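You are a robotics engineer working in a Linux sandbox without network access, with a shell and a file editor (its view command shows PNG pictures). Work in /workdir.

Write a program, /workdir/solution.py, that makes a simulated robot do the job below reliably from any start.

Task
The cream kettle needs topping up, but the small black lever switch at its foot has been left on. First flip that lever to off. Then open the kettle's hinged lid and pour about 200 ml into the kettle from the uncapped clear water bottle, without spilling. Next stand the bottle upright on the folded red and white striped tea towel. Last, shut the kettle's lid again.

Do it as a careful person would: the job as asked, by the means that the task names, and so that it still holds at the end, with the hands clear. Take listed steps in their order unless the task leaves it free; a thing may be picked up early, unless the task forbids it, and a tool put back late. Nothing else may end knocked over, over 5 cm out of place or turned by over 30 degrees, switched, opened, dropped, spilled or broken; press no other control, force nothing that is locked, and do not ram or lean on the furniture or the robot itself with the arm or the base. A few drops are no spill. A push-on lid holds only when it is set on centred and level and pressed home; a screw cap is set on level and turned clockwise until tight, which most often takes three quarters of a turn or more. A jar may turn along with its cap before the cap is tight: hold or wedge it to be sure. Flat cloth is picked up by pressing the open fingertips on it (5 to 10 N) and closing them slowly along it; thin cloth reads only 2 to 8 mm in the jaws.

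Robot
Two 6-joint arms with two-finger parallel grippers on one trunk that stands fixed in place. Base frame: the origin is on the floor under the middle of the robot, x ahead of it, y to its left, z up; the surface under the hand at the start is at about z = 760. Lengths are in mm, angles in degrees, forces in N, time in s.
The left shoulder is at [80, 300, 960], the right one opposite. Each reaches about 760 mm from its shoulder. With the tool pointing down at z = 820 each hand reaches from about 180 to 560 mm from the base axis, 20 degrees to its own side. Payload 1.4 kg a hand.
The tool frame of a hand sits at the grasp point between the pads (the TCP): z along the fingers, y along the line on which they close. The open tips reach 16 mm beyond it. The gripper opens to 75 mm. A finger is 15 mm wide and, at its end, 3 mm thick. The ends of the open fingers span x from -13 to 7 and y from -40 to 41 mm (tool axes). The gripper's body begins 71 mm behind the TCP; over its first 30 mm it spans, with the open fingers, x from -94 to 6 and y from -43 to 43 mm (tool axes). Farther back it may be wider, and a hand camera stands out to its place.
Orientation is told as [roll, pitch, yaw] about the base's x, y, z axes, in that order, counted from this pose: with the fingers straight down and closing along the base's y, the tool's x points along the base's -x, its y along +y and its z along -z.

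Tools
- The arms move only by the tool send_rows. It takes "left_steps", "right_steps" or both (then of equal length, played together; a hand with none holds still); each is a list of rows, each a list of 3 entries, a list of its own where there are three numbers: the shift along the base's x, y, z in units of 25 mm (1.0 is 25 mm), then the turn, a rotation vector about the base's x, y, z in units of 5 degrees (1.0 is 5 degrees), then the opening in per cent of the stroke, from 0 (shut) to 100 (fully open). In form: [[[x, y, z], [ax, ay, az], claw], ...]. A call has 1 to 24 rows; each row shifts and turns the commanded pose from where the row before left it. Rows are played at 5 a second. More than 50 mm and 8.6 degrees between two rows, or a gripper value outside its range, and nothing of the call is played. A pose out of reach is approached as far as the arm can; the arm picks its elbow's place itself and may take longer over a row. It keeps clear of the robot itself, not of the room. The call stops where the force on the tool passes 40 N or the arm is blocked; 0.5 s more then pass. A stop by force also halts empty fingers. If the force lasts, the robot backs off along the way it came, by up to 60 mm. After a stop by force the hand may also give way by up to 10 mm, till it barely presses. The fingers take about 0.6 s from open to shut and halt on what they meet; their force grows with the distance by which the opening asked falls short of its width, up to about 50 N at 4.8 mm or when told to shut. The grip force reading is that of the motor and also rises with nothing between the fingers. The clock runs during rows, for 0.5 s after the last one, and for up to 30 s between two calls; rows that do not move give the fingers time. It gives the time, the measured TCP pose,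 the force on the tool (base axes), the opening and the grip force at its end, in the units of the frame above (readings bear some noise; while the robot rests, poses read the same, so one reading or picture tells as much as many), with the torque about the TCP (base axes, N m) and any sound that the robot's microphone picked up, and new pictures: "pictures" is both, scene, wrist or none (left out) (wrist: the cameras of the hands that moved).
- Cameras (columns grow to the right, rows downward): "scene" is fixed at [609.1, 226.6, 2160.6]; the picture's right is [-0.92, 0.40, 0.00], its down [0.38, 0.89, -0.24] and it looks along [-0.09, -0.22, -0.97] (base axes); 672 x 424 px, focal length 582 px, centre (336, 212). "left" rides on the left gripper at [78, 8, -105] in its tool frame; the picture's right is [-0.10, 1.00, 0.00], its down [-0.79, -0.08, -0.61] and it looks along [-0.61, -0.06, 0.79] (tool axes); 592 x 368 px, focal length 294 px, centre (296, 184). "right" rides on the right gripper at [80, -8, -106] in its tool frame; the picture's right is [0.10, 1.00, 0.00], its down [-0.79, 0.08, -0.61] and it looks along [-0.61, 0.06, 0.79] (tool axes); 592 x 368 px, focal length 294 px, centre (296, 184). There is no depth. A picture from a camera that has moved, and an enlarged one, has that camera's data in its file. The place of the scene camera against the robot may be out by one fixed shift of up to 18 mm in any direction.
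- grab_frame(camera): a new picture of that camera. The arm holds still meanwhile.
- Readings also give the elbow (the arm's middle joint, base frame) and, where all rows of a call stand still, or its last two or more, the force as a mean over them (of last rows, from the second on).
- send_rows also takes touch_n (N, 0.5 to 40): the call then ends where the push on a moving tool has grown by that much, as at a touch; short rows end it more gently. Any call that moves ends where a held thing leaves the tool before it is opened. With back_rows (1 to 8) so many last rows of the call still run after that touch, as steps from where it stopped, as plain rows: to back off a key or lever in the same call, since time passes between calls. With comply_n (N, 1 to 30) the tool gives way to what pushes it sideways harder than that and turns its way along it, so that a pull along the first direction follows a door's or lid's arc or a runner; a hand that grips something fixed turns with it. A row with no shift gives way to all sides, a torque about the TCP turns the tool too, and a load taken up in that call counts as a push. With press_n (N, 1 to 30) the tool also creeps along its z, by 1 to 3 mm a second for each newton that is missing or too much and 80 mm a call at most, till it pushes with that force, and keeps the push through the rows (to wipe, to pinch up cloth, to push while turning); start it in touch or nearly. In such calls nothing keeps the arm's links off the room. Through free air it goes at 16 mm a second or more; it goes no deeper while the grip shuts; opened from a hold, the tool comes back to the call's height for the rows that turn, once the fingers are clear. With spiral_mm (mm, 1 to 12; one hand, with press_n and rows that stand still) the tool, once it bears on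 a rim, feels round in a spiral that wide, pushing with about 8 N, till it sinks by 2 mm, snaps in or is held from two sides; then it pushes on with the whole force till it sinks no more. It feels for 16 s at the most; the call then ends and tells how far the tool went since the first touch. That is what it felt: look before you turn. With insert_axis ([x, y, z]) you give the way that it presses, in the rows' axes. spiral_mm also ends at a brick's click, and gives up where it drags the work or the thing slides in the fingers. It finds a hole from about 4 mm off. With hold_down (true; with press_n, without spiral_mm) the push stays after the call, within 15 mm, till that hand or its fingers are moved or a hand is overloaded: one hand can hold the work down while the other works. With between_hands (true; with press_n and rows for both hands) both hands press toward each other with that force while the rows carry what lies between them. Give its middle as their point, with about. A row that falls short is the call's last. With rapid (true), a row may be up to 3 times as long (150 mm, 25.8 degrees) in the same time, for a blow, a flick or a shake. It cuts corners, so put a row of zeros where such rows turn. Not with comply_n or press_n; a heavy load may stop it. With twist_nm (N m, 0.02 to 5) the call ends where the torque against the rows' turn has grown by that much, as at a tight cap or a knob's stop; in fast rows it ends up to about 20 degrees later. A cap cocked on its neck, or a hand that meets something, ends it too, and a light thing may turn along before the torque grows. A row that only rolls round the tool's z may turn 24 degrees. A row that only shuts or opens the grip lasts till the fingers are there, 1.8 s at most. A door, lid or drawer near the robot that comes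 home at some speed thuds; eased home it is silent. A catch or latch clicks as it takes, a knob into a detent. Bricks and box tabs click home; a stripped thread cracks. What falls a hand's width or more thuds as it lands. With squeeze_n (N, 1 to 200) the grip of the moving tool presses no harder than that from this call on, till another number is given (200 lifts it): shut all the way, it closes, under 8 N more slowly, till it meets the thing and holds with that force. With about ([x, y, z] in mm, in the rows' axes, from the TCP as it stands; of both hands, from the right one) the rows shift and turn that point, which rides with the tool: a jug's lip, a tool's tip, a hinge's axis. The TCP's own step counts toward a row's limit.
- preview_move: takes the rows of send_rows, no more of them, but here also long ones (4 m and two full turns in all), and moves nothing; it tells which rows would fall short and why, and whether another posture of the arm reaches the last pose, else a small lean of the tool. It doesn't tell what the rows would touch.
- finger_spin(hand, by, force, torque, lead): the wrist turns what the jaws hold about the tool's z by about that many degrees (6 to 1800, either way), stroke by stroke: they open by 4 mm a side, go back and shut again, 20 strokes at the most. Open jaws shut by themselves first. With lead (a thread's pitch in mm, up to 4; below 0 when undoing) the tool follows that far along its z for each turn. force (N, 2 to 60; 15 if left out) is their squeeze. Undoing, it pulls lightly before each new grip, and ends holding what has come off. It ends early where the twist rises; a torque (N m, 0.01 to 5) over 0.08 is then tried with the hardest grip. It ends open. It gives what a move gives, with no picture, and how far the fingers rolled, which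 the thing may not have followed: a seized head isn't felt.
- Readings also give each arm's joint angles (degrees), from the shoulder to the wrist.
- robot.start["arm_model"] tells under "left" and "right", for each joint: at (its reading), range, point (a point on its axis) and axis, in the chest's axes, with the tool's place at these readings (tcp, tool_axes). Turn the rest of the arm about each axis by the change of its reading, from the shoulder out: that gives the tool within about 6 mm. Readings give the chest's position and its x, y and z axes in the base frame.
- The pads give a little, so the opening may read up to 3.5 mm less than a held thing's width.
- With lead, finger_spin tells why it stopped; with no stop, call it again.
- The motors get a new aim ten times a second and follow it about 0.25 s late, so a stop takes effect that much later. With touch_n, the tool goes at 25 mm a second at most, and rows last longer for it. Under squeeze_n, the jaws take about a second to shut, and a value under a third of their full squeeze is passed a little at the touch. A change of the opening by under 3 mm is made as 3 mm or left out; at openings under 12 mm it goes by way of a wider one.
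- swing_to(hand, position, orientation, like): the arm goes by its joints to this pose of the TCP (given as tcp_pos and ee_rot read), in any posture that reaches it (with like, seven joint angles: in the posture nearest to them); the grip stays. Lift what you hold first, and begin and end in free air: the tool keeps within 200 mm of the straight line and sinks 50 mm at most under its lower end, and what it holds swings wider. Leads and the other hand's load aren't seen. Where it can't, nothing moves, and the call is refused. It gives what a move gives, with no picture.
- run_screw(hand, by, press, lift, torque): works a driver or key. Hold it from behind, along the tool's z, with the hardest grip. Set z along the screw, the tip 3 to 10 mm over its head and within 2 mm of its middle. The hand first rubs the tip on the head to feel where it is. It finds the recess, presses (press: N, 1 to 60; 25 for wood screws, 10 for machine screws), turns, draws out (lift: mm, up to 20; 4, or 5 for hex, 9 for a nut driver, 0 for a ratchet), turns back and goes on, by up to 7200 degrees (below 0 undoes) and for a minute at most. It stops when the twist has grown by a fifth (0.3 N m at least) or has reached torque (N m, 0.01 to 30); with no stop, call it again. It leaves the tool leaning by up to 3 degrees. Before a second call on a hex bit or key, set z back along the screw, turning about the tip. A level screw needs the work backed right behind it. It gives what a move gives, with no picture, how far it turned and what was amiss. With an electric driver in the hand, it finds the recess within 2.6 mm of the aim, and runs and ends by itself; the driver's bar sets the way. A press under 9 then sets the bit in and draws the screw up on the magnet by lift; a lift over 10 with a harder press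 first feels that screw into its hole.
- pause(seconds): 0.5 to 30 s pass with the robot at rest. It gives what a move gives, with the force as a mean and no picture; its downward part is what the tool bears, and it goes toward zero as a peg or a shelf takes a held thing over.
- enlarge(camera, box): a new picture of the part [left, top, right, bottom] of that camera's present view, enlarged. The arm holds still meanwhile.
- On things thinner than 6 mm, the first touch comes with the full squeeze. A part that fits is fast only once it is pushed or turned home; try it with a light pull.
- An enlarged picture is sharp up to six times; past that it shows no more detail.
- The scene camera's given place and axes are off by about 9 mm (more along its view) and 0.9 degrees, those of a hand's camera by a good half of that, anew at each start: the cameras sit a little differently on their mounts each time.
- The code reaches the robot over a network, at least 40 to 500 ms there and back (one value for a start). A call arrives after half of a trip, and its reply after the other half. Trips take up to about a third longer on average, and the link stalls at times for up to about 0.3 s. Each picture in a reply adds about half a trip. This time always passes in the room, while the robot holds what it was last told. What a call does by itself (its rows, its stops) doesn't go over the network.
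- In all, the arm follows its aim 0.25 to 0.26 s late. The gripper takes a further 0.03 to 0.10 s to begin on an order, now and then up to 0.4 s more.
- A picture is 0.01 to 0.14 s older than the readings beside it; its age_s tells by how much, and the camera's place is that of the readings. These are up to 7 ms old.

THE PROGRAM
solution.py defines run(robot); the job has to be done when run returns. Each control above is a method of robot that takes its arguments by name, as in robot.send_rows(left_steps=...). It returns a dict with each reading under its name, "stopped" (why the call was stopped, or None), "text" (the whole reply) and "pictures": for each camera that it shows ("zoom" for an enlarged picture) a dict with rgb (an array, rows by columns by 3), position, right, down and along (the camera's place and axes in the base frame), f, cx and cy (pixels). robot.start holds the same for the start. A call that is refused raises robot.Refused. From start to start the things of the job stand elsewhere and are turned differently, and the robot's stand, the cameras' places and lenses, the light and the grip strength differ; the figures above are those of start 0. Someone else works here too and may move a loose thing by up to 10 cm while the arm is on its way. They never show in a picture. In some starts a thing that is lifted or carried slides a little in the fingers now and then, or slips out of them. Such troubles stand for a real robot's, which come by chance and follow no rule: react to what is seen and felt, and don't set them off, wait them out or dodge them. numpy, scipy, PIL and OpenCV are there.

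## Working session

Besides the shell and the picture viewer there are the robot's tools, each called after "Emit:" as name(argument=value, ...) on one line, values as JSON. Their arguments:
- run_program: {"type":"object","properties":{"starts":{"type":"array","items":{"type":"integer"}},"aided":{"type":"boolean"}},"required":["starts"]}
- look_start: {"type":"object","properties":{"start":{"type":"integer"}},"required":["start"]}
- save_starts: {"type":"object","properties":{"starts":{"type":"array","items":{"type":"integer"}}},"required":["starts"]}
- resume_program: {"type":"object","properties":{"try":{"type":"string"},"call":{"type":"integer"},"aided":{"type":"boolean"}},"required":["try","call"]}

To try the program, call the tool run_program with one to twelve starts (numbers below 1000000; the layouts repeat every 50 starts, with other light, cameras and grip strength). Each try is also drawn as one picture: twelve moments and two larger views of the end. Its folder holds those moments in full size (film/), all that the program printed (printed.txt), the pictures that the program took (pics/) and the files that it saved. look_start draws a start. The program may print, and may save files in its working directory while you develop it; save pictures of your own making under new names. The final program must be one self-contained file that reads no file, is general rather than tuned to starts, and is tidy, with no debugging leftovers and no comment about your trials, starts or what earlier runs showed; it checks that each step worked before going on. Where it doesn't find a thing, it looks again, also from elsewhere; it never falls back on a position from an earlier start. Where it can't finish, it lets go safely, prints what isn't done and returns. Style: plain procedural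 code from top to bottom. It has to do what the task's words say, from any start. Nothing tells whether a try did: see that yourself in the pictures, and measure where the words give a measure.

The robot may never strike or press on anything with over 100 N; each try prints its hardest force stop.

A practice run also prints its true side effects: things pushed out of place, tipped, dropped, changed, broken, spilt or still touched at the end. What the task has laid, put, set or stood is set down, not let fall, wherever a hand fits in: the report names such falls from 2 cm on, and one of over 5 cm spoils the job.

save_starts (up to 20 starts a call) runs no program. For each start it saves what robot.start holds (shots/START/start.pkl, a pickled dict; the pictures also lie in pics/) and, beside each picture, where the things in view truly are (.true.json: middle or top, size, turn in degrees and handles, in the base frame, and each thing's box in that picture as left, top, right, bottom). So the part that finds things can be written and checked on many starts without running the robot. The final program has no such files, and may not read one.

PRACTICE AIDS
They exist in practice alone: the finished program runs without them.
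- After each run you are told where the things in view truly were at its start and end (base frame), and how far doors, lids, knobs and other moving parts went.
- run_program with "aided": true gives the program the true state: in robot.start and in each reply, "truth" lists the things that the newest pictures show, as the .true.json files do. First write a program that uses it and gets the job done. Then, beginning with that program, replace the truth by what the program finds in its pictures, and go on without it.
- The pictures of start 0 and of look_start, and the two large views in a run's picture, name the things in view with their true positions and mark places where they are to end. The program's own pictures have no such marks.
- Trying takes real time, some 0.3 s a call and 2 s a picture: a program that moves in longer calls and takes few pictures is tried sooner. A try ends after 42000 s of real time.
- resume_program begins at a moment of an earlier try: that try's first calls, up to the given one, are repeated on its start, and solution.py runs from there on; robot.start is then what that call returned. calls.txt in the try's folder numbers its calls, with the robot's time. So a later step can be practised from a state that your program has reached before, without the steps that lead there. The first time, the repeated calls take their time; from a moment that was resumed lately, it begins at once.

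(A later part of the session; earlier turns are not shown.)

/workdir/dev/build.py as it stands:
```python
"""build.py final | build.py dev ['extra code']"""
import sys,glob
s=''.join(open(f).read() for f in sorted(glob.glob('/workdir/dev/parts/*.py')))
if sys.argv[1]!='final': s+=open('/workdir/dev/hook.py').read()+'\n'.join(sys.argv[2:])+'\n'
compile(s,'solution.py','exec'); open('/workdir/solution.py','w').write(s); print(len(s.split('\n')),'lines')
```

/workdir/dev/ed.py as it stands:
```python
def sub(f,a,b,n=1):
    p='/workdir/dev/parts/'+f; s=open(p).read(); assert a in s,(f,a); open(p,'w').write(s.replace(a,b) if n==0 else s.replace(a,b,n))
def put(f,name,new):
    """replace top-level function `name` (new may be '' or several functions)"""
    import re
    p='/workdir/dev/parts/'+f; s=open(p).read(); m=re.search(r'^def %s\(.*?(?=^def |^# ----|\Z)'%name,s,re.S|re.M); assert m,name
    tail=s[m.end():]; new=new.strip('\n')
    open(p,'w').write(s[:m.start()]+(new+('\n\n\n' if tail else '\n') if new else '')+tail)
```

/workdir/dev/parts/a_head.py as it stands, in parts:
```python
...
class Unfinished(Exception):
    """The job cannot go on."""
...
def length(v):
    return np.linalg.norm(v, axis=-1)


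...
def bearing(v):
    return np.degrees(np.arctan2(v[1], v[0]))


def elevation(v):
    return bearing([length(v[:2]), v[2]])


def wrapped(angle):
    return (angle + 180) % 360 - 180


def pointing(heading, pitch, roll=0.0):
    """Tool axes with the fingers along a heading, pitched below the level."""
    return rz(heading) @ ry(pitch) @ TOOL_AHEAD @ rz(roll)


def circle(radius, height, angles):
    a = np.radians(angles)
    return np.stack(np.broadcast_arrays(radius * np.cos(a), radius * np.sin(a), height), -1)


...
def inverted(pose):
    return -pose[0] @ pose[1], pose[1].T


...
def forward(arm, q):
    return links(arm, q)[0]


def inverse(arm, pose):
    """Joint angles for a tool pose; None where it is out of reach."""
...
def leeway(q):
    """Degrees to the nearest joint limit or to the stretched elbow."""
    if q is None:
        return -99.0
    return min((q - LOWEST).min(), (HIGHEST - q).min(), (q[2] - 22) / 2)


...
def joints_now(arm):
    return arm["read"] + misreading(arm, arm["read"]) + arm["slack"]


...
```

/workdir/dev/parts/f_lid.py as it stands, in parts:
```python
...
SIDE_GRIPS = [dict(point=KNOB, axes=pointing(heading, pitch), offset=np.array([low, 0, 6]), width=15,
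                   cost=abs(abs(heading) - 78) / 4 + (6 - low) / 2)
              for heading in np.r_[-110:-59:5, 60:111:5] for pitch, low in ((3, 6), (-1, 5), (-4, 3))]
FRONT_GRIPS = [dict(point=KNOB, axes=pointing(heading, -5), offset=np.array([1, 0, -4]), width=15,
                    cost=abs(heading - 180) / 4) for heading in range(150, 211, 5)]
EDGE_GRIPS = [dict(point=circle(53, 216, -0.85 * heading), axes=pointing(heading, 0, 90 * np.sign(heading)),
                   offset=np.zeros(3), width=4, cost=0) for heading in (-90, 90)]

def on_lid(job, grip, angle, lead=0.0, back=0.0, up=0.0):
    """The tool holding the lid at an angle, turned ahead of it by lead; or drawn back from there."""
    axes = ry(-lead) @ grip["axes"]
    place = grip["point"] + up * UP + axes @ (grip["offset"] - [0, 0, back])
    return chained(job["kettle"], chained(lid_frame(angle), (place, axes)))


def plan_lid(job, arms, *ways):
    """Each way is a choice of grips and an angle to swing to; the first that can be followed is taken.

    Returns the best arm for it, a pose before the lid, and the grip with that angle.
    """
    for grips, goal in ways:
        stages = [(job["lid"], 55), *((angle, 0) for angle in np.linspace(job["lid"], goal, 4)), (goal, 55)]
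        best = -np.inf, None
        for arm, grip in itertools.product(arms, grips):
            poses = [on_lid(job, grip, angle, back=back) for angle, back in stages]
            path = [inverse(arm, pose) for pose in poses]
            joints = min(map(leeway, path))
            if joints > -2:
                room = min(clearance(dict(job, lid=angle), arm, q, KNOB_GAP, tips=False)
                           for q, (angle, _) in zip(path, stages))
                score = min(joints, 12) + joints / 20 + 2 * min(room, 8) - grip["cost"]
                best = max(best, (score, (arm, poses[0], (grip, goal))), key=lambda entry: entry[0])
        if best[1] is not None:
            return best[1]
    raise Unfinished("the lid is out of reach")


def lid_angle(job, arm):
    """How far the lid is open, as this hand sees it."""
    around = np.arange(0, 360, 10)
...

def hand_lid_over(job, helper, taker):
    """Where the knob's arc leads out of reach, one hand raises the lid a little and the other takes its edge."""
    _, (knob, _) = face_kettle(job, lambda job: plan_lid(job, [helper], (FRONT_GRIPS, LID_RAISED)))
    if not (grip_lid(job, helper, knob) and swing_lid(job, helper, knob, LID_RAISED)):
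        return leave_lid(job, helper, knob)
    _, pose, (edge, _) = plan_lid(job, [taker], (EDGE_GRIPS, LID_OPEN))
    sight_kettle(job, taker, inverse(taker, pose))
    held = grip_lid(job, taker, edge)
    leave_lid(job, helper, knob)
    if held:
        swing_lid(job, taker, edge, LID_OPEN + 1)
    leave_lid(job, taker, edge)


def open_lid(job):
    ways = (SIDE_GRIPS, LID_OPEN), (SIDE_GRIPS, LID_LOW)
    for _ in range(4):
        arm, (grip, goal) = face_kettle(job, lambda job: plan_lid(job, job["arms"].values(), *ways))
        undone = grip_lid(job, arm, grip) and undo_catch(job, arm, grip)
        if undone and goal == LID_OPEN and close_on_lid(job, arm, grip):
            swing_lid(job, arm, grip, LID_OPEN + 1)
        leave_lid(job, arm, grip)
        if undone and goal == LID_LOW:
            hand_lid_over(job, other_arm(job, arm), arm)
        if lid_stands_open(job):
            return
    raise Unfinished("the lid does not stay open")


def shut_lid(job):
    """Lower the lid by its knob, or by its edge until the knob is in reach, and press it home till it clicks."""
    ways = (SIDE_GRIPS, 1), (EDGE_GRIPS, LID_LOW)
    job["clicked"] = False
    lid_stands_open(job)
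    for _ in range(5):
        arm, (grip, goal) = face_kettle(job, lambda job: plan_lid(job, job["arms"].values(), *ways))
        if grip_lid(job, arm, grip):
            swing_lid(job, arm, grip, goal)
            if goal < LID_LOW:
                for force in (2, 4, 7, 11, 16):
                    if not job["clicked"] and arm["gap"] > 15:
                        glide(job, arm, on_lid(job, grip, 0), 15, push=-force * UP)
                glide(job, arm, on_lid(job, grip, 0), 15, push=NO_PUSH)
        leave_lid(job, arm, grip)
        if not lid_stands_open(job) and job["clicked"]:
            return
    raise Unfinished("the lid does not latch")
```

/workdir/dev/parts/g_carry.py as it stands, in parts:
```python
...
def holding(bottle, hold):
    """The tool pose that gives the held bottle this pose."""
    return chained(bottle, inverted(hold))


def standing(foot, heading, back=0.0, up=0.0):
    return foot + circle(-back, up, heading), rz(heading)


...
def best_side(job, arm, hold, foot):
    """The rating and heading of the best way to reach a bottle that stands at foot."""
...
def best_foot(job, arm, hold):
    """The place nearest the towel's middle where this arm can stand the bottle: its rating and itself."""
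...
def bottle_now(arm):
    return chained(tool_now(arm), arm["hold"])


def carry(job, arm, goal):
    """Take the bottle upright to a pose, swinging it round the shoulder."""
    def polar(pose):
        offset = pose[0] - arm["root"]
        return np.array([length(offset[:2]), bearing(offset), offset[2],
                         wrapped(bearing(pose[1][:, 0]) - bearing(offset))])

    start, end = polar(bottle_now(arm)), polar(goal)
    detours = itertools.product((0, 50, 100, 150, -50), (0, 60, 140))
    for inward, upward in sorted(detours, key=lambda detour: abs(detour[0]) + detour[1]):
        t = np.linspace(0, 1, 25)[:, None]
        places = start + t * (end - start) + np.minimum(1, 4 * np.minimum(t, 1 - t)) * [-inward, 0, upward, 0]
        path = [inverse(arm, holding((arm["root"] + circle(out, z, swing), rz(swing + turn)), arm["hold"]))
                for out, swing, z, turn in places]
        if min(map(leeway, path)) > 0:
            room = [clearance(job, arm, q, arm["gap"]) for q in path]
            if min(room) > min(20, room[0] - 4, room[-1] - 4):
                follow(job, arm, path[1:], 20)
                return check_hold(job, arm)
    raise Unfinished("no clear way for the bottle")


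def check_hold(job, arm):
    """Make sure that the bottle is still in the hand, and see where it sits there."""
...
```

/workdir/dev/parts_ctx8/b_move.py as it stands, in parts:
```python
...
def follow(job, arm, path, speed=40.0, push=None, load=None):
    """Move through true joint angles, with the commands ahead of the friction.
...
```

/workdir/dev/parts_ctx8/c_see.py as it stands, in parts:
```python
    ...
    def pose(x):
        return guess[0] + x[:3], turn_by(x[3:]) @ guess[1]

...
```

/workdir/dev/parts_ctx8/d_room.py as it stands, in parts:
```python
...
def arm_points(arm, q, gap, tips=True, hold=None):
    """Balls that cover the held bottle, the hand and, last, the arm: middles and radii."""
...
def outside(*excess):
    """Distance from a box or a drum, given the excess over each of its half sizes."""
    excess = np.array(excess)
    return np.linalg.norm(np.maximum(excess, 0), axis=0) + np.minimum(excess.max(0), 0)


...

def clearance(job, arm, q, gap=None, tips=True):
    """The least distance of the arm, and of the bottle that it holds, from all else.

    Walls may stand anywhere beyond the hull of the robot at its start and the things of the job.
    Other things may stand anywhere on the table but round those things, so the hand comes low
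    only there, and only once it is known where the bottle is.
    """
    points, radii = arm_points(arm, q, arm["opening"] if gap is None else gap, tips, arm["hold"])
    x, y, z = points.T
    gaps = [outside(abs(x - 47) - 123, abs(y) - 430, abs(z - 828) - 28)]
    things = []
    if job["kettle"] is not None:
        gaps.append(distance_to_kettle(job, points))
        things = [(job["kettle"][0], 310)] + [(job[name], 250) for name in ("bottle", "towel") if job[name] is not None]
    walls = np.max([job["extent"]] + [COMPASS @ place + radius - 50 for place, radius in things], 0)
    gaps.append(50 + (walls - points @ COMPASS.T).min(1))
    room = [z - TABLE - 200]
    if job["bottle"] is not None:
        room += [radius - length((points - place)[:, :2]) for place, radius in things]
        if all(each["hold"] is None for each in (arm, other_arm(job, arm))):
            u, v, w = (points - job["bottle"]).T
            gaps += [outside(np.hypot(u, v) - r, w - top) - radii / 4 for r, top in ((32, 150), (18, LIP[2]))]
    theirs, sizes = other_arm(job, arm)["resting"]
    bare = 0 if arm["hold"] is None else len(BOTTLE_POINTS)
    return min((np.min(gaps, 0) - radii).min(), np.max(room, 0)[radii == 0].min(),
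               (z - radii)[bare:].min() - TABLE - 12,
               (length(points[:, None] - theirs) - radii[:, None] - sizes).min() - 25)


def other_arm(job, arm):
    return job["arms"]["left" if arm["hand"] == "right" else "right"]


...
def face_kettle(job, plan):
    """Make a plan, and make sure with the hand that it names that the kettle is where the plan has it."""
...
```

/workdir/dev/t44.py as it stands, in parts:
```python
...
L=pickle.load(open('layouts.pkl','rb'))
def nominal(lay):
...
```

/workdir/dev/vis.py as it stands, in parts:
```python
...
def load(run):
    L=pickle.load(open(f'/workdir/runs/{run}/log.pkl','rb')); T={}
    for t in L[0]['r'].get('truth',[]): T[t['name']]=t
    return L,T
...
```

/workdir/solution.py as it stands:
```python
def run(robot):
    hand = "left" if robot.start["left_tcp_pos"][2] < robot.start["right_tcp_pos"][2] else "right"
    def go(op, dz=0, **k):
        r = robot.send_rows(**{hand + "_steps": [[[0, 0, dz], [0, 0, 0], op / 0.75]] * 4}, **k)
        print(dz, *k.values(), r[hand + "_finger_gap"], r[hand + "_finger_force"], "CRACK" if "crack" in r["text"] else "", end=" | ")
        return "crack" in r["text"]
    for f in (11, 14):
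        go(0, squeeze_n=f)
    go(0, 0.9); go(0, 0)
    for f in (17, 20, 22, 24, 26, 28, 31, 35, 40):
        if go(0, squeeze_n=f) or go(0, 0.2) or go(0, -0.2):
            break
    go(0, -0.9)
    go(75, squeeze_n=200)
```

```bash
cd /workdir/dev; export OMP_NUM_THREADS=1; python3 - <<'EOF'
from ed import *
sub('d_room.py','''            u, v, w = (points - job["bottle"]).T
            gaps += [outside(np.hypot(u, v) - r, w - top) - radii / 4 for r, top in ((32, 150), (18, LIP[2]))]
''','''            gaps.append(distance_to_bottle(job, points) - radii / 4)
''')
sub('d_room.py','''def clearance(''','''def distance_to_bottle(job, points):
    u, v, w = (points - job["bottle"]).T
    return np.minimum(outside(np.hypot(u, v) - 32, w - 150), outside(np.hypot(u, v) - 18, w - LIP[2]))


def clearance(''')
EOF
cat > t82.py <<'EOF'
from t44 import *
def spare(job,arm,qs):
    return min((distance_to_bottle(job,p)-1.25*r).min() for p,r in (arm_points(arm,q,KNOB_GAP) for q in qs))
def ev(job,arm,g,a0,a1):
    st=[(a0,55),*((a,0) for a in np.linspace(a0,a1,5)),(a1,55)]
    qs=[inverse(arm,on_lid(job,g,a,back=b)) for a,b in st]; lw=min(map(leeway,qs))
    if lw<-2: return '   -   '
    return f"{lw:3.0f}/{spare(job,arm,qs):3.0f}"
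rows=[]
for lay in L:
    job=nominal(lay); job['bottle']=np.r_[job['towel'][:2],777.]
    if lay[0] in (17,32,44,45):
        arm=job['arms']['right']; print(lay[0],job['bottle'])
        for pitch in (0,6):
          for goal in (14,30):
            print('  edge',pitch,goal,*[ev(job,arm,dict(point=circle(53,216,76),axes=pointing(h,pitch,-90),offset=np.zeros(3)),82,goal) for h in range(-120,-59,10)])
        for p,lo in((3,6),(-1,5)): print('  knob 3->1',p,*[ev(job,arm,dict(point=KNOB,axes=pointing(h,p),offset=np.array([lo,0,6])),3,1) for h in range(-120,-59,10)])
        arm=job['arms']['left']
        for a0 in (24,35,45): print('  front',a0,*[ev(job,arm,dict(point=KNOB,axes=pointing(h,-5),offset=np.array([1,0,-4])),a0,1) for h in range(150,211,10)])
    else:
        job['lid']=82.; arm,pose,(g,goal)=plan_lid(job,job['arms'].values(),(SIDE_GRIPS,1),(EDGE_GRIPS,LID_LOW)); rows.append(f"{lay[0]}:{ev(job,arm,g,82,1).replace(' ','')}")
print(*rows)
EOF
python3 t82.py
```

```text
17 [ 513. -127.  777.]
  edge 0 14    -      8/ 33  19/ 15  25/ 25  28/ 19  14/-18  -1/-34
  edge 0 30    -      8/ 33  19/ 15  25/ 25  28/ 19  14/-18  -1/-34
  edge 6 14    -      4/ 36  17/ 21  23/ 28  26/ 18  16/-24   0/-51
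  edge 6 30    -      4/ 36  17/ 21  23/ 29  26/ 18  16/-24   0/-51
  knob 3->1 3  11/136  15/116  16/ 94  16/ 63  13/ 37   8/ 20    -   
  knob 3->1 -1  13/133  17/111  18/ 88  18/ 55  15/ 26  10/  2    -   
  front 24    -     13/246  22/245  26/246  25/243  24/229  23/217
  front 35    -       -       -     13/246  19/243  22/229  23/217
  front 45    -       -       -       -       -      4/227  11/214
32 [ 448. -115.  777.]
  edge 0 14    -       -      7/-14  16/-33  19/-39  19/-25   5/-16
  edge 0 30    -       -      7/ 20  16/ -2  19/-21  19/-19   5/-12
  edge 6 14    -       -       -     12/ -7  16/-16  16/-12   7/ -4
  edge 6 30    -       -       -     12/ 21  16/  2  16/ -2   7/ -4
  knob 3->1 3   5/ 31   9/ 26   9/ 17   5/ 15    -       -       -   
  knob 3->1 -1   8/ 26  11/ 10  11/ -3   8/ -1  -1/-10    -       -   
  front 24    -       -       -       -      9/225  13/205  14/184
  front 35    -       -       -       -       -       -       -   
  front 45    -       -       -       -       -       -       -   
44 [ 479. -142.  777.]
  edge 0 14    -       -      7/ 18  16/-18  19/-44  19/-45   5/-49
  edge 0 30    -       -      7/ 34  16/ -0  19/-26  19/-43   5/-49
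  edge 6 14    -       -       -     12/ -1  16/-17  16/-28   7/-36
  edge 6 30    -       -       -     12/ 21  16/ -2  16/-24   7/-37
  knob 3->1 3   5/ 60   9/ 46   9/ 26   5/ 16    -       -       -   
  knob 3->1 -1   8/ 57  11/ 35  11/ 10   8/ -4  -1/ -9    -       -   
  front 24    -       -       -       -      9/229  13/213  14/194
  front 35    -       -       -       -       -       -       -   
  front 45    -       -       -       -       -       -       -   
45 [ 493. -165.  777.]
  edge 0 14    -       -      7/ 44  16/  7  19/-30  19/-55   5/-55
  edge 0 30    -       -      7/ 51  16/ 13  19/-24  19/-50   5/-55
  edge 6 14    -       -       -     12/ 15  16/-15  16/-28   7/-50
  edge 6 30    -       -       -     12/ 28  16/ -2  16/-30   7/-49
  knob 3->1 3   5/ 82   9/ 67   9/ 42   5/ 24    -       -       -   
  knob 3->1 -1   8/ 80  11/ 58  11/ 30   8/  7  -1/ -2    -       -   
  front 24    -       -       -       -      9/241  13/229  14/209
  front 35    -       -       -       -       -       -       -   
  front 45    -       -       -       -       -       -       -   
0:29/8 1:17/11 2:17/87 3:18/45 4:20/14 5:17/32 6:18/22 7:24/39 8:24/37 9:12/27 10:17/15 11:24/14 12:20/18 13:12/72 14:18/17 15:13/24 16:20/15 18:18/12 19:24/6 20:23/17 21:24/33 22:18/46 23:24/83 24:20/22 25:13/11 26:17/13 27:20/30 28:17/34 29:18/31 30:23/13 31:20/10 33:20/37 34:13/31 35:23/91 36:23/22 37:13/13 38:18/13 39:17/32 40:18/28 41:12/22 42:18/94 43:14/16 46:24/14 47:17/19 48:24/14 49:13/21
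```

```bash
cd /workdir/dev; export OMP_NUM_THREADS=1; python3 - <<'EOF'
from ed import *
sub('f_lid.py','''EDGE_GRIPS = [dict(point=circle(53, 216, -0.85 * heading), axes=pointing(heading, 0, 90 * np.sign(heading)),
                   offset=np.zeros(3), width=4, cost=0) for heading in (-90, 90)]''','''EDGE_GRIPS = [dict(point=circle(53, 216, -0.85 * heading), axes=pointing(heading, pitch, 90 * np.sign(heading)),
                   offset=np.zeros(3), width=4, cost=abs(abs(heading) - 90) / 4 + pitch / 2)
              for heading in np.r_[-110:-79:5, 80:111:5] for pitch in (0, 4)]''')
put('f_lid.py','plan_lid','''
def plan_lid(job, arms, *ways):
    """Each way is a choice of grips and an angle to swing to; the first that can be followed is taken.

    Returns the best arm for it, a pose before the lid, and the grip with that angle.
    """
    for grips, goal in ways:
        stages = [(job["lid"], 55), *((angle, 0) for angle in np.linspace(job["lid"], goal, 5)), (goal, 55)]
        best = -np.inf, None
        for arm, grip in itertools.product(arms, grips):
            poses = [on_lid(job, grip, angle, back=back) for angle, back in stages]
            path = [inverse(arm, pose) for pose in poses]
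            joints = min(map(leeway, path))
            if joints > -2:
                room = min(clearance(dict(job, lid=angle), arm, q, KNOB_GAP, tips=False)
                           for q, (angle, _) in zip(path, stages))
                spare = min(distance_to_bottle(job, *arm_points(arm, q, KNOB_GAP)).min() for q in path)
                score = min(joints, 12) + joints / 20 + 2 * min(room, 8) + min(spare, 35) / 3 - grip["cost"]
                if spare > 12 and score > best[0]:
                    best = score, (arm, poses[0], (grip, goal))
        if best[1] is not None:
            return best[1]
    raise Unfinished("the lid is out of reach")
''')
put('d_room.py','distance_to_bottle','''
def distance_to_bottle(job, points, radii):
    """How far balls are from the standing bottle, with a margin that grows with their size."""
    u, v, w = (points - job["bottle"]).T
    return np.minimum(outside(np.hypot(u, v) - 32, w - 150), outside(np.hypot(u, v) - 18, w - LIP[2])) - 1.25 * radii
''')
sub('d_room.py','gaps.append(distance_to_bottle(job, points) - radii / 4)','gaps.append(distance_to_bottle(job, points, radii) + radii)')
sub('f_lid.py','''def hand_lid_over(job, helper, taker):''','''def hand_lid_over(job):''')
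sub('f_lid.py','''    _, (knob, _) = face_kettle(job, lambda job: plan_lid(job, [helper], (FRONT_GRIPS, LID_RAISED)))
''','''    helper, (knob, _) = face_kettle(job, lambda job: plan_lid(job, job["arms"].values(), (FRONT_GRIPS, LID_RAISED)))
''')
sub('f_lid.py','''    _, pose, (edge, _) = plan_lid(job, [taker], (EDGE_GRIPS, LID_OPEN))''','''    taker, pose, (edge, _) = plan_lid(job, [other_arm(job, helper)], (EDGE_GRIPS, LID_OPEN))''')
sub('f_lid.py','hand_lid_over(job, other_arm(job, arm), arm)','hand_lid_over(job)')
sub('f_lid.py','ways = (SIDE_GRIPS, 1), (EDGE_GRIPS, LID_LOW)','ways = [(SIDE_GRIPS, 1)] + [(EDGE_GRIPS, LID_LOW + more) for more in (0, 8, 16, 28)]')
EOF
cat > t82.py <<'EOF'
from t44 import *
def ev(job,arm,g,a0,a1):
    st=[(a0,55),*((a,0) for a in np.linspace(a0,a1,9)),(a1,55)]
    qs=[inverse(arm,on_lid(job,g,a,back=b)) for a,b in st]; lw=min(map(leeway,qs))
    return f"{arm['hand'][0]}{bearing(g['axes'][:,2]):.0f},{-elevation(g['axes'][:,2]):.0f}>{a1:.0f}:{lw:.0f}/{min(distance_to_bottle(job,*arm_points(arm,q,KNOB_GAP)).min() for q in qs):.0f}"
ways=[(SIDE_GRIPS, 1)] + [(EDGE_GRIPS, LID_LOW + more) for more in (0, 8, 16, 28)]
rng=np.random.default_rng(0)
for lay in L[int(sys.argv[1])::2]:
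    job=nominal(lay); row=[]
    for d in ((0,0),(20,0),(-20,0),(0,20),(0,-20)):
        job['bottle']=np.r_[job['towel'][:2]+d,777.]; job['lid']=82.; s=''
        try:
            arm,pose,(g,goal)=plan_lid(job,job['arms'].values(),*ways); s=ev(job,arm,g,82,goal)
            if goal>2: job['lid']=3.; arm,pose,(g,goal)=plan_lid(job,job['arms'].values(),*ways); s+='+'+ev(job,arm,g,3,goal)
        except Unfinished as e: s+='FAIL'
        row.append(s)
    if any('+' in s or 'FAIL' in s or int(s.split('/')[-1])<20 for s in row) or lay[0]<2: print(lay[0],*row)
EOF
(python3 t82.py 0 & python3 t82.py 1; wait)
```

```text
1 r-105,3>1:32/39 r-105,3>1:32/34 r-105,3>1:32/40 r-110,3>1:30/38 r-100,3>1:34/41
9 r-80,3>1:12/27 r-80,3>1:12/22 r-80,3>1:12/35 r-80,3>1:12/39 r-80,3>1:12/18
11 r-75,3>1:16/18 r-75,3>1:16/16 r-75,3>1:16/24 r-75,3>1:16/27 r-100,3>1:19/33
25 r-105,3>1:30/31 r-110,3>1:25/37 r-105,3>1:30/33 r-80,3>1:13/13 r-105,3>1:30/43
41 r-80,3>1:12/22 r-80,3>1:12/18 r-80,3>1:12/31 r-80,3>1:12/32 r-105,3>1:32/40
45 r-95,-0>14:13/22+r-100,3>1:9/42 r-95,-0>14:13/30+r-100,-1>1:11/37 r-100,-0>14:9/27+r-100,3>1:9/39 r-100,-0>14:9/21+r-105,3>1:9/40 r-95,-0>14:13/38+r-100,-1>1:11/46
49 r-80,3>1:13/21 r-80,3>1:13/17 r-80,3>1:13/28 r-80,3>1:13/31 r-105,3>1:30/38
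0 r-95,3>1:27/40 r-95,3>1:27/39 r-95,3>1:27/45 r-100,3>1:25/39 r-95,3>1:27/45
4 r-100,3>1:23/33 r-105,3>1:20/35 r-100,3>1:23/40 r-80,3>1:20/16 r-95,3>1:25/33
6 r-80,3>1:18/22 r-80,3>1:18/17 r-80,3>1:18/29 r-80,3>1:18/33 r-80,3>1:18/16
10 r-80,3>1:17/15 r-80,3>1:17/12 r-80,3>1:17/19 r-80,3>1:17/23 r-110,3>1:30/38
12 r-75,3>1:11/26 r-80,3>1:20/13 r-75,3>1:11/34 r-75,3>1:11/36 r-80,3>1:20/14
14 r-100,3>1:29/41 r-100,3>1:29/34 r-90,3>1:32/31 r-80,3>1:18/19 r-95,3>1:31/40
16 r-80,3>1:20/15 r-75,3>1:11/17 r-75,3>1:11/30 r-75,3>1:11/31 r-80,3>1:20/13
24 r-75,3>1:11/31 r-75,3>1:11/24 r-80,3>1:20/30 r-80,3>1:20/33 r-80,3>1:20/15
30 r-105,3>1:23/39 r-105,3>1:23/37 r-100,3>1:25/34 r-75,3>1:15/16 r-95,3>1:27/31
32 r-100,4>22:5/13+l-110,-1>1:11/58 r-100,4>22:5/14+l-110,-1>1:11/49 r-100,4>22:5/14+l-110,-1>1:11/69 r-90,4>30:14/12+l-110,-1>1:11/43 r-100,4>22:5/18+l-110,-1>1:11/73
38 r-105,3>1:27/38 r-105,3>1:27/35 r-100,3>1:29/33 r-80,3>1:18/17 r-100,3>1:29/38
44 r-100,4>14:5/17+r-105,3>1:9/35 r-100,-0>14:9/20+r-105,3>1:9/41 r-105,-0>14:-1/17+r-105,3>1:9/33 r-100,4>22:5/16+l-110,-1>1:11/51 r-100,-0>14:9/27+r-100,3>1:9/38
46 r-105,3>1:17/36 r-80,3>1:24/13 r-75,3>1:16/24 r-75,3>1:16/24 r-100,3>1:19/39
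```

```bash
cd /workdir/dev; export OMP_NUM_THREADS=1; python3 - <<'EOF'
from ed import *
sub('f_lid.py','min(spare, 35) / 3 - grip["cost"]','min(spare, 30) / 1.5 - grip["cost"]')
EOF
(python3 t82.py 0 & python3 t82.py 1; wait) | cut -c1-200 | grep -v "^[0-9]* r-[0-9]*,3>1:[0-9]*/[2-9]\S* r-[0-9]*,3>1:[0-9]*/[2-9]\S* r-[0-9]*,3>1:[0-9]*/[2-9]\S* r-[0-9]*,3>1:[0-9]*/[2-9]\S* r-[0-9]*,3>1:[0-9]*/[2-9]"
cat > t83.py <<'EOF'
from dv import *
job=pickle.loads(pickle.load(open('/workdir/runs/030_start3/snaps.pkl','rb'))['stand_bottle'][1]); arm=job['arms']['left']; job['towel']=np.array([231.5,195.2,777])
print(job['bottle'],bottle_now(arm)[0],joints_now(arm)); r,foot=best_foot(job,arm,arm['hold']); print(r,foot); r,heading=best_side(job,arm,arm['hold'],foot); print(r,heading)
goal=standing(foot,heading,0,40); print(inverse(arm,holding(goal,arm['hold'])))
def polar(pose):
    offset = pose[0] - arm["root"]
    return np.array([length(offset[:2]), bearing(offset), offset[2], wrapped(bearing(pose[1][:, 0]) - bearing(offset))])
start, end = polar(bottle_now(arm)), polar(goal); print(start,end)
for inward, upward in itertools.product((0, 50, -50,-100), (0, 60, 140)):
    t = np.linspace(0, 1, 13)[:, None]
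    places = start + t * (end - start) + np.minimum(1, 4 * np.minimum(t, 1 - t)) * [-inward, 0, upward, 0]
    path = [inverse(arm, holding((arm["root"] + circle(out, z, swing), rz(swing + turn)), arm["hold"])) for out, swing, z, turn in places]
    print(inward,upward,np.array([leeway(q) for q in path]).round().astype(int),np.array([-99 if q is None else clearance(job,arm,q,56) for q in path]).round().astype(int))
EOF
python3 t83.py
```

```text
9 r-80,3>1:12/27 r-80,3>1:12/22 r-80,3>1:12/35 r-80,3>1:12/39 r-80,3>1:12/18
45 r-100,-0>14:9/36+r-95,3>1:7/32 r-95,-0>14:13/30+r-100,-1>1:11/37 r-100,-0>14:9/27+r-95,3>1:7/31 r-100,-0>14:9/21+r-100,3>1:9/30 r-95,-0>14:13/38+r-95,-1>1:10/33
32 r-100,4>22:5/13+l-110,-1>1:11/58 r-100,4>22:5/14+l-110,-1>1:11/49 r-100,4>22:5/14+l-110,-1>1:11/69 r-95,4>30:10/21+l-110,-1>1:11/43 r-100,4>22:5/18+r-105,3>1:9/29
44 r-100,4>14:5/17+r-105,3>1:9/35 r-100,-0>14:9/20+r-100,3>1:9/30 r-105,-0>14:-1/17+r-105,3>1:9/33 r-100,4>22:5/16+l-110,-1>1:11/51 r-100,-0>14:9/27+r-100,3>1:9/38
[155.7 561.1 765.3] [436.5 591.7 908.3] [ 51.7  13.6 103.   15.5 -45.9  32.7]
0.9801148980650513 [265.3 173.8 777. ]
3.593754626238521 -75
[  0.8 -24.9 155.   25.3 -58.8  61.7]
[471.1  38.5 -52.  -40.9] [ 233.9  -32.3 -143.3  -42.7]
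0 0 [40 42 41 40 39 38 37 36 33 29 26 23 20] [ 43  -8 -57 -56 -41  -5  18  49  81  85  69  53  36]
0 60 [40 42 41 40 39 38 37 36 35 34 32 26 20] [ 43  -5 -36 -24 -31   2  30  56  81  74  64  58  36]
0 140 [40 39 37 34 36 38 37 36 35 34 32 31 20] [43 -2 16 21 -4  2 38 75 81 73 55 48 36]
50 0 [40 41 40 38 37 36 34 30 27 24 23 21 20] [ 43 -12 -46 -29  -2  33  62  66  63  50  45  40  36]
50 60 [40 41 40 38 37 36 35 33 32 30 30 25 20] [ 43 -13 -36 -23   4  39  67  66  53  40  40  45  36]
50 140 [40 41 40 38 37 36 35 33 31 26 30 29 20] [43 -7 16 44 34 49 78 72 58 45 36 37 36]
-50 0 [40 41 42 42 41 40 40 39 38 36 30 24 20] [ 43  -1 -44 -66 -50  -9  -1  20  62  53  76  66  36]
-50 60 [40 40 39 38 41 40 40 39 38 37 35 27 20] [ 43   2 -36 -24 -31  -5  -4  16  53  53  88  72  36]
-50 140 [40 37 33 28 31 34 37 39 38 37 35 32 20] [43  5 16  0 -6 -3 12 42 64 54 82 61 36]
-100 0 [40 39 38 37 40 42 41 40 40 39 35 26 20] [ 43   8 -17 -17 -21 -39 -23   5  38  27  58  80  36]
-100 60 [40 37 34 31 35 38 41 40 40 39 36 29 20] [ 43  10 -12 -11 -14 -10  -8  -1  34  27  58  87  36]
-100 140 [40 35 28 20 24 28 32 35 38 39 36 33 20] [43 13 17 -4 -3 -8 15 24 50 27 59 76 36]
```

```bash
cd /workdir/dev; export OMP_NUM_THREADS=1; python3 - <<'EOF'
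from ed import *
put('g_carry.py','carry','''
def carry(job, arm, goal):
    """Take the bottle upright to a pose, swinging it round the shoulder, if need be farther in or higher up."""
    def polar(pose):
        offset = pose[0] - arm["root"]
        return np.array([length(offset[:2]), bearing(offset), offset[2],
                         wrapped(bearing(pose[1][:, 0]) - bearing(offset))])

    start, end = polar(bottle_now(arm)), polar(goal)
    detours = [np.array([-inward, 0, upward, 0]) for inward in (0, 50, 100, 150, -50) for upward in (0, 60, 140)]
    for first, last in sorted(itertools.product(detours, repeat=2), key=lambda pair: length(pair).sum()):
        stops = start, start + first, end + last, end
        places = np.vstack([np.linspace(a, b, 2 + int(length((b - a) * [1, 7, 1, 2]) / 20))
                            for a, b in zip(stops, stops[1:]) if any(a != b)])
        path = [inverse(arm, holding((arm["root"] + circle(out, z, swing), rz(swing + turn)), arm["hold"]))
                for out, swing, z, turn in places]
        if min(map(leeway, path)) > 0:
            least = min(20, *(clearance(job, arm, q, arm["gap"]) - 4 for q in (path[0], path[-1])))
            if all(clearance(job, arm, q, arm["gap"]) > least for q in path):
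                follow(job, arm, path[1:], 20)
                return check_hold(job, arm)
    raise Unfinished("no clear way for the bottle")
''')
EOF
cat > t83.py <<'EOF'
from dv import *
import dv
job=pickle.loads(pickle.load(open('/workdir/runs/030_start3/snaps.pkl','rb'))['stand_bottle'][1]); arm=job['arms']['left']; job['towel']=np.array([231.5,195.2,777])
r,foot=best_foot(job,arm,arm['hold']); r,heading=best_side(job,arm,arm['hold'],foot)
def fol(job,arm,path,s):
    print(len(path),np.array([holding(forward(arm,q),inverted(arm['hold']))[0] for q in path[::4]]).round().tolist(),min(clearance(job,arm,q,56) for q in path))
dv.follow=fol; dv.check_hold=lambda *a:None
t=time.time(); dv.carry(job,arm,standing(foot,heading,0,40)); print(time.time()-t)
EOF
python3 t83.py; grep -n "carry" t44.py | head -3 | cut -c1-200
```

```text
43 [[432.0, 588.0, 926.0], [412.0, 572.0, 996.0], [397.0, 561.0, 1048.0], [408.0, 485.0, 1025.0], [404.0, 414.0, 1001.0], [386.0, 350.0, 977.0], [358.0, 296.0, 954.0], [321.0, 253.0, 930.0], [279.0, 222.0, 907.0], [234.0, 203.0, 883.0], [244.0, 187.0, 847.0]] 22.510365116852626
0.8410067558288574
```

```bash
cd /workdir/dev; python3 build.py dev
```

```text
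1833 lines
```

Emit:
run_program(starts=[3,32,17,43,4,11], aided=true)

```text
start 3: the program ran to its end; ended at 767 s after 337 calls; force stops 0; side effects: none; picture: runs/034_start3/film.png
truly, at the start (base frame, mm): kettle switch middle [438.0, 346.0, 789.0], turned to 14.0 degrees (shut 0.0, open 14.0); kettle lid middle [470.0, 450.0, 975.0], turned to -0.0 degrees (shut 0.0, open 82.0); water bottle middle [161.0, 554.0, 866.0], turned 39.0 degrees; kettle middle [489.0, 430.0, 874.0], turned -45.0 degrees; folded tea towel middle [234.0, 209.0, 768.0], turned 51.0 degrees; teaspoon middle [467.0, 297.0, 767.0], turned -33.0 degrees; kettle base middle [467.0, 453.0, 771.0], turned -45.0 degrees; lid middle [460.0, 106.0, 766.0], turned -45.0 degrees; lid middle [530.0, -35.0, 913.0], turned -45.0 degrees; coffee jar middle [530.0, -35.0, 841.0], turned -45.0 degrees; dial middle [587.0, 92.0, 808.0], turned to 0.0 degrees (shut 0.0, open 355.0); kitchen timer middle [587.0, 92.0, 777.0], turned -45.0 degrees; kettle cord middle [581.0, 569.0, 791.0]; sponge middle [707.0, 127.0, 776.0]; spray bottle trigger middle [769.0, 240.0, 985.0], turned to -0.0 degrees (shut 0.0, open 20.0); spray bottle middle [799.0, 219.0, 895.0], turned -35.0 degrees
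truly, at the end (base frame, mm): kettle switch middle [441.0, 345.0, 798.0], turned to 0.0 degrees (shut 0.0, open 14.0); kettle lid middle [506.0, 416.0, 1032.0], turned to 81.8 degrees (shut 0.0, open 82.0); water bottle middle [264.0, 178.0, 883.0], turned -151.0 degrees; kettle middle [491.0, 431.0, 874.0], turned -44.0 degrees; folded tea towel middle [234.0, 209.0, 768.0], turned 51.0 degrees; teaspoon middle [467.0, 297.0, 767.0], turned -33.0 degrees; lid middle [530.0, -35.0, 913.0], turned -45.0 degrees; kettle base middle [467.0, 453.0, 771.0], turned -45.0 degrees; lid middle [460.0, 106.0, 766.0], turned -45.0 degrees; coffee jar middle [530.0, -35.0, 841.0], turned -45.0 degrees; dial middle [587.0, 92.0, 808.0], turned to 0.0 degrees (shut 0.0, open 355.0)
truly, parts that move: kettle switch turns from 0 (shut) to 14 (open) degrees: 14 at the start, -0 to 14 on the way, 0 at the end; kettle lid turns from 0 (shut) to 82 (open) degrees: -0 at the start, -0 to 81.8 on the way, 81.8 at the end; dial turns from 0 (shut) to 355 (open) degrees: 0 at the start, 0 to 0 on the way, 0 at the end; spray bottle trigger turns from 0 (shut) to 20 (open) degrees: -0 at the start, -0 to -0 on the way, -0 at the end; desk fan speed dial turns from 0 (shut) to 120 (open) degrees: 0 at the start, 0 to 0 on the way, 0 at the end; desk fan vanes turns from 0 (shut) to 180 (open) degrees: 0 at the start, 0 to 0 on the way, 0 at the end; iron heat dial turns from 0 (shut) to 270 (open) degrees: 0 at the start, 0 to 0 on the way, 0 at the end
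Stopped: the towel was not found. Not done: stand the bottle on the towel; shut the lid.

start 32: the program ran to its end; ended at 1037 s after 434 calls; force stops 0; side effects: none; picture: runs/034_start32/film.png
truly, at the start (base frame, mm): kettle switch middle [685.0, -43.0, 789.0], turned to 14.0 degrees (shut 0.0, open 14.0); kettle lid middle [717.0, 62.0, 975.0], turned to -0.0 degrees (shut 0.0, open 82.0); water bottle middle [329.0, 54.0, 866.0], turned -172.0 degrees; kettle middle [736.0, 41.0, 874.0], turned -45.0 degrees; folded tea towel middle [448.0, -115.0, 768.0], turned 129.0 degrees; creased handkerchief middle [510.0, 364.0, 777.0], its own corners [[312.0, 361.0, 778.0], [496.0, 179.0, 780.0], [688.0, 363.0, 777.0], [503.0, 545.0, 781.0]], 100% lying open; table ironing board middle [506.0, 364.0, 768.0], turned -45.0 degrees; mobile phone middle [177.0, 495.0, 765.0], turned 121.0 degrees; lid middle [707.0, -283.0, 766.0], turned -45.0 degrees; iron heat dial middle [583.0, 640.0, 853.0], turned to 0.0 degrees (shut 0.0, open 270.0); iron middle [573.0, 650.0, 850.0], turned -45.0 degrees; lid middle [778.0, -424.0, 913.0], turned -45.0 degrees; coffee jar middle [778.0, -424.0, 841.0], turned -45.0 degrees; teaspoon middle [714.0, -92.0, 767.0], turned -33.0 degrees; grey charging lead middle [350.0, 695.0, 782.0]; silicone iron rest middle [573.0, 651.0, 767.0], turned -45.0 degrees
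truly, at the end (base frame, mm): kettle switch middle [698.0, -50.0, 798.0], turned to 0.0 degrees (shut 0.0, open 14.0); kettle lid middle [720.0, 58.0, 975.0], turned to -0.0 degrees (shut 0.0, open 82.0); water bottle middle [435.0, -99.0, 883.0], turned -146.0 degrees; kettle middle [741.0, 40.0, 874.0], turned -39.0 degrees; folded tea towel middle [448.0, -115.0, 768.0], turned 129.0 degrees; mobile phone middle [177.0, 495.0, 765.0], turned 121.0 degrees; creased handkerchief middle [510.0, 364.0, 777.0], its own corners [[312.0, 361.0, 778.0], [496.0, 179.0, 780.0], [688.0, 363.0, 777.0], [503.0, 545.0, 781.0]], 100% lying open; table ironing board middle [506.0, 364.0, 768.0], turned -45.0 degrees
truly, parts that move: kettle switch turns from 0 (shut) to 14 (open) degrees: 14 at the start, -0 to 14 on the way, 0 at the end; kettle lid turns from 0 (shut) to 82 (open) degrees: -0 at the start, -0 to 82 on the way, -0 at the end; iron heat dial turns from 0 (shut) to 270 (open) degrees: 0 at the start, 0 to 0 on the way, 0 at the end; dial turns from 0 (shut) to 355 (open) degrees: 0 at the start, 0 to 0 on the way, 0 at the end; spray bottle trigger turns from 0 (shut) to 20 (open) degrees: -0 at the start, -0 to -0 on the way, -0 at the end; desk fan speed dial turns from 0 (shut) to 120 (open) degrees: 0 at the start, 0 to 0 on the way, 0 at the end; desk fan vanes turns from 0 (shut) to 180 (open) degrees: 0 at the start, 0 to 0 on the way, 0 at the end
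Done; about 202 ml were poured.

start 17: the program ran to its end; ended at 813 s after 336 calls; force stops 0; side effects: none; picture: runs/034_start17/film.png
truly, at the start (base frame, mm): kettle switch middle [615.0, 28.0, 789.0], turned to 14.0 degrees (shut 0.0, open 14.0); kettle lid middle [646.0, 132.0, 975.0], turned to -0.0 degrees (shut 0.0, open 82.0); water bottle middle [284.0, 148.0, 866.0], turned 157.0 degrees; kettle middle [666.0, 112.0, 874.0], turned -45.0 degrees; folded tea towel middle [513.0, -127.0, 768.0], turned -7.0 degrees; creased handkerchief middle [439.0, 435.0, 777.0], its own corners [[241.0, 432.0, 778.0], [426.0, 250.0, 780.0], [618.0, 434.0, 777.0], [432.0, 615.0, 781.0]], 100% lying open; table ironing board middle [435.0, 435.0, 768.0], turned -45.0 degrees; lid middle [636.0, -212.0, 766.0], turned -45.0 degrees; coffee jar middle [707.0, -354.0, 841.0], turned -45.0 degrees; kettle base middle [643.0, 134.0, 771.0], turned -45.0 degrees; kettle cord middle [758.0, 250.0, 791.0]; dial middle [764.0, -226.0, 808.0], turned to 0.0 degrees (shut 0.0, open 355.0); kitchen timer middle [764.0, -226.0, 777.0], turned -45.0 degrees; teaspoon middle [643.0, -21.0, 767.0], turned -33.0 degrees; iron cord middle [722.0, 510.0, 777.0]; kettle plug middle [782.0, 406.0, 781.0], turned -43.0 degrees
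truly, at the end (base frame, mm): kettle switch middle [618.0, 25.0, 798.0], turned to 0.0 degrees (shut 0.0, open 14.0); kettle lid middle [645.0, 132.0, 975.0], turned to -0.0 degrees (shut 0.0, open 82.0); water bottle middle [498.0, -123.0, 883.0], turned -167.0 degrees; kettle middle [666.0, 113.0, 874.0], turned -42.0 degrees; folded tea towel middle [513.0, -127.0, 768.0], turned -7.0 degrees; creased handkerchief middle [439.0, 435.0, 777.0], its own corners [[241.0, 432.0, 778.0], [426.0, 250.0, 780.0], [618.0, 434.0, 777.0], [432.0, 615.0, 781.0]], 100% lying open; table ironing board middle [435.0, 435.0, 768.0], turned -45.0 degrees
truly, parts that move: kettle switch turns from 0 (shut) to 14 (open) degrees: 14 at the start, -0 to 14 on the way, 0 at the end; kettle lid turns from 0 (shut) to 82 (open) degrees: -0 at the start, -0 to 82 on the way, -0 at the end; dial turns from 0 (shut) to 355 (open) degrees: 0 at the start, 0 to 0 on the way, 0 at the end; spray bottle trigger turns from 0 (shut) to 20 (open) degrees: -0 at the start, -0 to -0 on the way, -0 at the end; desk fan vanes turns from 0 (shut) to 180 (open) degrees: 0 at the start, 0 to 0 on the way, 0 at the end; desk fan speed dial turns from 0 (shut) to 120 (open) degrees: 0 at the start, 0 to 0 on the way, 0 at the end
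Done; about 217 ml were poured.

start 43: the program ran to its end; ended at 734 s after 295 calls; force stops 0; side effects: none; picture: runs/034_start43/film.png
truly, at the start (base frame, mm): kettle switch middle [504.0, -65.0, 789.0], turned to 14.0 degrees (shut 0.0, open 14.0); kettle lid middle [601.0, -13.0, 975.0], turned to -0.0 degrees (shut 0.0, open 82.0); water bottle middle [431.0, 211.0, 866.0], turned 163.0 degrees; kettle middle [600.0, -41.0, 874.0], turned -90.0 degrees; folded tea towel middle [304.0, -61.0, 768.0], turned -86.0 degrees; dial middle [430.0, -350.0, 808.0], turned to 0.0 degrees (shut 0.0, open 355.0); kitchen timer middle [430.0, -350.0, 777.0], turned -90.0 degrees; lid middle [350.0, -250.0, 766.0], turned -90.0 degrees; coffee jar middle [300.0, -400.0, 841.0], turned -90.0 degrees; sponge middle [540.0, -410.0, 776.0]; teaspoon middle [490.0, -120.0, 767.0], turned -78.0 degrees; creased handkerchief middle [668.0, 347.0, 777.0], its own corners [[526.0, 485.0, 778.0], [528.0, 226.0, 780.0], [793.0, 220.0, 777.0], [791.0, 479.0, 781.0]], 100% lying open; table ironing board middle [665.0, 350.0, 768.0], turned -90.0 degrees; spray bottle middle [670.0, -410.0, 895.0], turned -80.0 degrees; kettle base middle [600.0, -10.0, 771.0], turned -90.0 degrees; desk fan speed dial middle [797.0, -323.0, 807.0], turned to 0.0 degrees (shut 0.0, open 120.0)
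truly, at the end (base frame, mm): kettle switch middle [502.0, -62.0, 798.0], turned to 0.0 degrees (shut 0.0, open 14.0); kettle lid middle [600.0, -11.0, 975.0], turned to -0.0 degrees (shut 0.0, open 82.0); water bottle middle [308.0, -63.0, 883.0], turned -171.0 degrees; kettle middle [599.0, -39.0, 874.0], turned -91.0 degrees; folded tea towel middle [304.0, -61.0, 768.0], turned -86.0 degrees; lid middle [300.0, -400.0, 913.0], turned -90.0 degrees; coffee jar middle [300.0, -400.0, 841.0], turned -90.0 degrees; dial middle [430.0, -350.0, 808.0], turned to 0.0 degrees (shut 0.0, open 355.0); lid middle [350.0, -250.0, 766.0], turned -90.0 degrees; kitchen timer middle [430.0, -350.0, 777.0], turned -90.0 degrees; spray bottle trigger middle [664.0, -374.0, 985.0], turned to -0.0 degrees (shut 0.0, open 20.0); sponge middle [540.0, -410.0, 776.0]; teaspoon middle [490.0, -120.0, 767.0], turned -78.0 degrees
truly, parts that move: kettle switch turns from 0 (shut) to 14 (open) degrees: 14 at the start, -0 to 14 on the way, 0 at the end; kettle lid turns from 0 (shut) to 82 (open) degrees: -0 at the start, -0 to 82 on the way, -0 at the end; dial turns from 0 (shut) to 355 (open) degrees: 0 at the start, 0 to 0 on the way, 0 at the end; desk fan speed dial turns from 0 (shut) to 120 (open) degrees: 0 at the start, 0 to 0 on the way, 0 at the end; desk fan vanes turns from 0 (shut) to 180 (open) degrees: 0 at the start, 0 to 0 on the way, 0 at the end; spray bottle trigger turns from 0 (shut) to 20 (open) degrees: -0 at the start, -0 to -0 on the way, -0 at the end
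Done; about 190 ml were poured.

start 4: the program ran to its end; ended at 729 s after 298 calls; force stops 0; side effects: none; picture: runs/034_start4/film.png
truly, at the start (base frame, mm): kettle switch middle [554.0, -65.0, 789.0], turned to 14.0 degrees (shut 0.0, open 14.0); kettle lid middle [651.0, -13.0, 975.0], turned to -0.0 degrees (shut 0.0, open 82.0); water bottle middle [381.0, 254.0, 866.0], turned 111.0 degrees; kettle middle [650.0, -41.0, 874.0], turned -90.0 degrees; folded tea towel middle [355.0, -71.0, 768.0], turned 116.0 degrees; lid middle [350.0, -400.0, 913.0], turned -90.0 degrees; coffee jar middle [350.0, -400.0, 841.0], turned -90.0 degrees; dial middle [480.0, -350.0, 808.0], turned to 0.0 degrees (shut 0.0, open 355.0); lid middle [400.0, -250.0, 766.0], turned -90.0 degrees; kitchen timer middle [480.0, -350.0, 777.0], turned -90.0 degrees; sponge middle [590.0, -410.0, 776.0]; teaspoon middle [540.0, -120.0, 767.0], turned -78.0 degrees; creased handkerchief middle [718.0, 347.0, 777.0], its own corners [[576.0, 485.0, 778.0], [578.0, 226.0, 780.0], [843.0, 220.0, 777.0], [841.0, 479.0, 781.0]], 100% lying open; table ironing board middle [715.0, 350.0, 768.0], turned -90.0 degrees; spray bottle trigger middle [714.0, -374.0, 985.0], turned to -0.0 degrees (shut 0.0, open 20.0); spray bottle middle [720.0, -410.0, 895.0], turned -80.0 degrees
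truly, at the end (base frame, mm): kettle switch middle [553.0, -61.0, 798.0], turned to 0.0 degrees (shut 0.0, open 14.0); kettle lid middle [651.0, -11.0, 975.0], turned to -0.0 degrees (shut 0.0, open 82.0); water bottle middle [348.0, -77.0, 883.0], turned 121.0 degrees; kettle middle [650.0, -39.0, 874.0], turned -91.0 degrees; folded tea towel middle [355.0, -71.0, 768.0], turned 116.0 degrees; lid middle [350.0, -400.0, 913.0], turned -90.0 degrees; coffee jar middle [350.0, -400.0, 841.0], turned -90.0 degrees; lid middle [400.0, -250.0, 766.0], turned -90.0 degrees; dial middle [480.0, -350.0, 808.0], turned to 0.0 degrees (shut 0.0, open 355.0); kitchen timer middle [480.0, -350.0, 777.0], turned -90.0 degrees; teaspoon middle [540.0, -120.0, 767.0], turned -78.0 degrees; sponge middle [590.0, -410.0, 776.0]; spray bottle trigger middle [714.0, -374.0, 985.0], turned to -0.0 degrees (shut 0.0, open 20.0)
truly, parts that move: kettle switch turns from 0 (shut) to 14 (open) degrees: 14 at the start, -0 to 14 on the way, 0 at the end; kettle lid turns from 0 (shut) to 82 (open) degrees: -0 at the start, -0 to 82 on the way, -0 at the end; dial turns from 0 (shut) to 355 (open) degrees: 0 at the start, 0 to 0 on the way, 0 at the end; spray bottle trigger turns from 0 (shut) to 20 (open) degrees: -0 at the start, -0 to -0 on the way, -0 at the end; desk fan speed dial turns from 0 (shut) to 120 (open) degrees: 0 at the start, 0 to 0 on the way, 0 at the end; desk fan vanes turns from 0 (shut) to 180 (open) degrees: 0 at the start, 0 to 0 on the way, 0 at the end
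Done; about 178 ml were poured.

start 11: the program ran to its end; ended at 686 s after 292 calls; force stops 0; side effects: none; picture: runs/034_start11/film.png
truly, at the start (base frame, mm): kettle switch middle [604.0, -115.0, 789.0], turned to 14.0 degrees (shut 0.0, open 14.0); kettle lid middle [701.0, -63.0, 975.0], turned to -0.0 degrees (shut 0.0, open 82.0); water bottle middle [429.0, 187.0, 866.0], turned 158.0 degrees; kettle middle [700.0, -91.0, 874.0], turned -90.0 degrees; folded tea towel middle [404.0, -97.0, 768.0], turned -162.0 degrees; lid middle [450.0, -300.0, 766.0], turned -90.0 degrees; lid middle [400.0, -450.0, 913.0], turned -90.0 degrees; coffee jar middle [400.0, -450.0, 841.0], turned -90.0 degrees; dial middle [530.0, -400.0, 808.0], turned to 0.0 degrees (shut 0.0, open 355.0); kitchen timer middle [530.0, -400.0, 777.0], turned -90.0 degrees; teaspoon middle [590.0, -170.0, 767.0], turned -78.0 degrees; sponge middle [640.0, -460.0, 776.0]; table ironing board middle [765.0, 300.0, 768.0], turned -90.0 degrees; creased handkerchief middle [768.0, 297.0, 777.0], its own corners [[626.0, 435.0, 778.0], [628.0, 176.0, 780.0], [893.0, 170.0, 777.0], [891.0, 429.0, 781.0]], 100% lying open; kettle base middle [700.0, -60.0, 771.0], turned -90.0 degrees; spray bottle middle [770.0, -460.0, 895.0], turned -80.0 degrees
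truly, at the end (base frame, mm): kettle switch middle [604.0, -108.0, 798.0], turned to 0.0 degrees (shut 0.0, open 14.0); kettle lid middle [703.0, -60.0, 975.0], turned to -0.0 degrees (shut 0.0, open 82.0); water bottle middle [397.0, -108.0, 883.0], turned 167.0 degrees; kettle middle [701.0, -88.0, 874.0], turned -92.0 degrees; folded tea towel middle [404.0, -97.0, 768.0], turned -162.0 degrees; lid middle [400.0, -450.0, 913.0], turned -90.0 degrees; coffee jar middle [400.0, -450.0, 841.0], turned -90.0 degrees; lid middle [450.0, -300.0, 766.0], turned -90.0 degrees; dial middle [530.0, -400.0, 808.0], turned to 0.0 degrees (shut 0.0, open 355.0); kitchen timer middle [530.0, -400.0, 777.0], turned -90.0 degrees; teaspoon middle [590.0, -170.0, 767.0], turned -78.0 degrees
truly, parts that move: kettle switch turns from 0 (shut) to 14 (open) degrees: 14 at the start, -0 to 14 on the way, 0 at the end; kettle lid turns from 0 (shut) to 82 (open) degrees: -0 at the start, -0 to 82 on the way, -0 at the end; dial turns from 0 (shut) to 355 (open) degrees: 0 at the start, 0 to 0 on the way, 0 at the end; spray bottle trigger turns from 0 (shut) to 20 (open) degrees: -0 at the start, -0 to -0 on the way, -0 at the end; desk fan speed dial turns from 0 (shut) to 120 (open) degrees: 0 at the start, 0 to 0 on the way, 0 at the end; desk fan vanes turns from 0 (shut) to 180 (open) degrees: 0 at the start, 0 to 0 on the way, 0 at the end
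Done; about 180 ml were poured.
```

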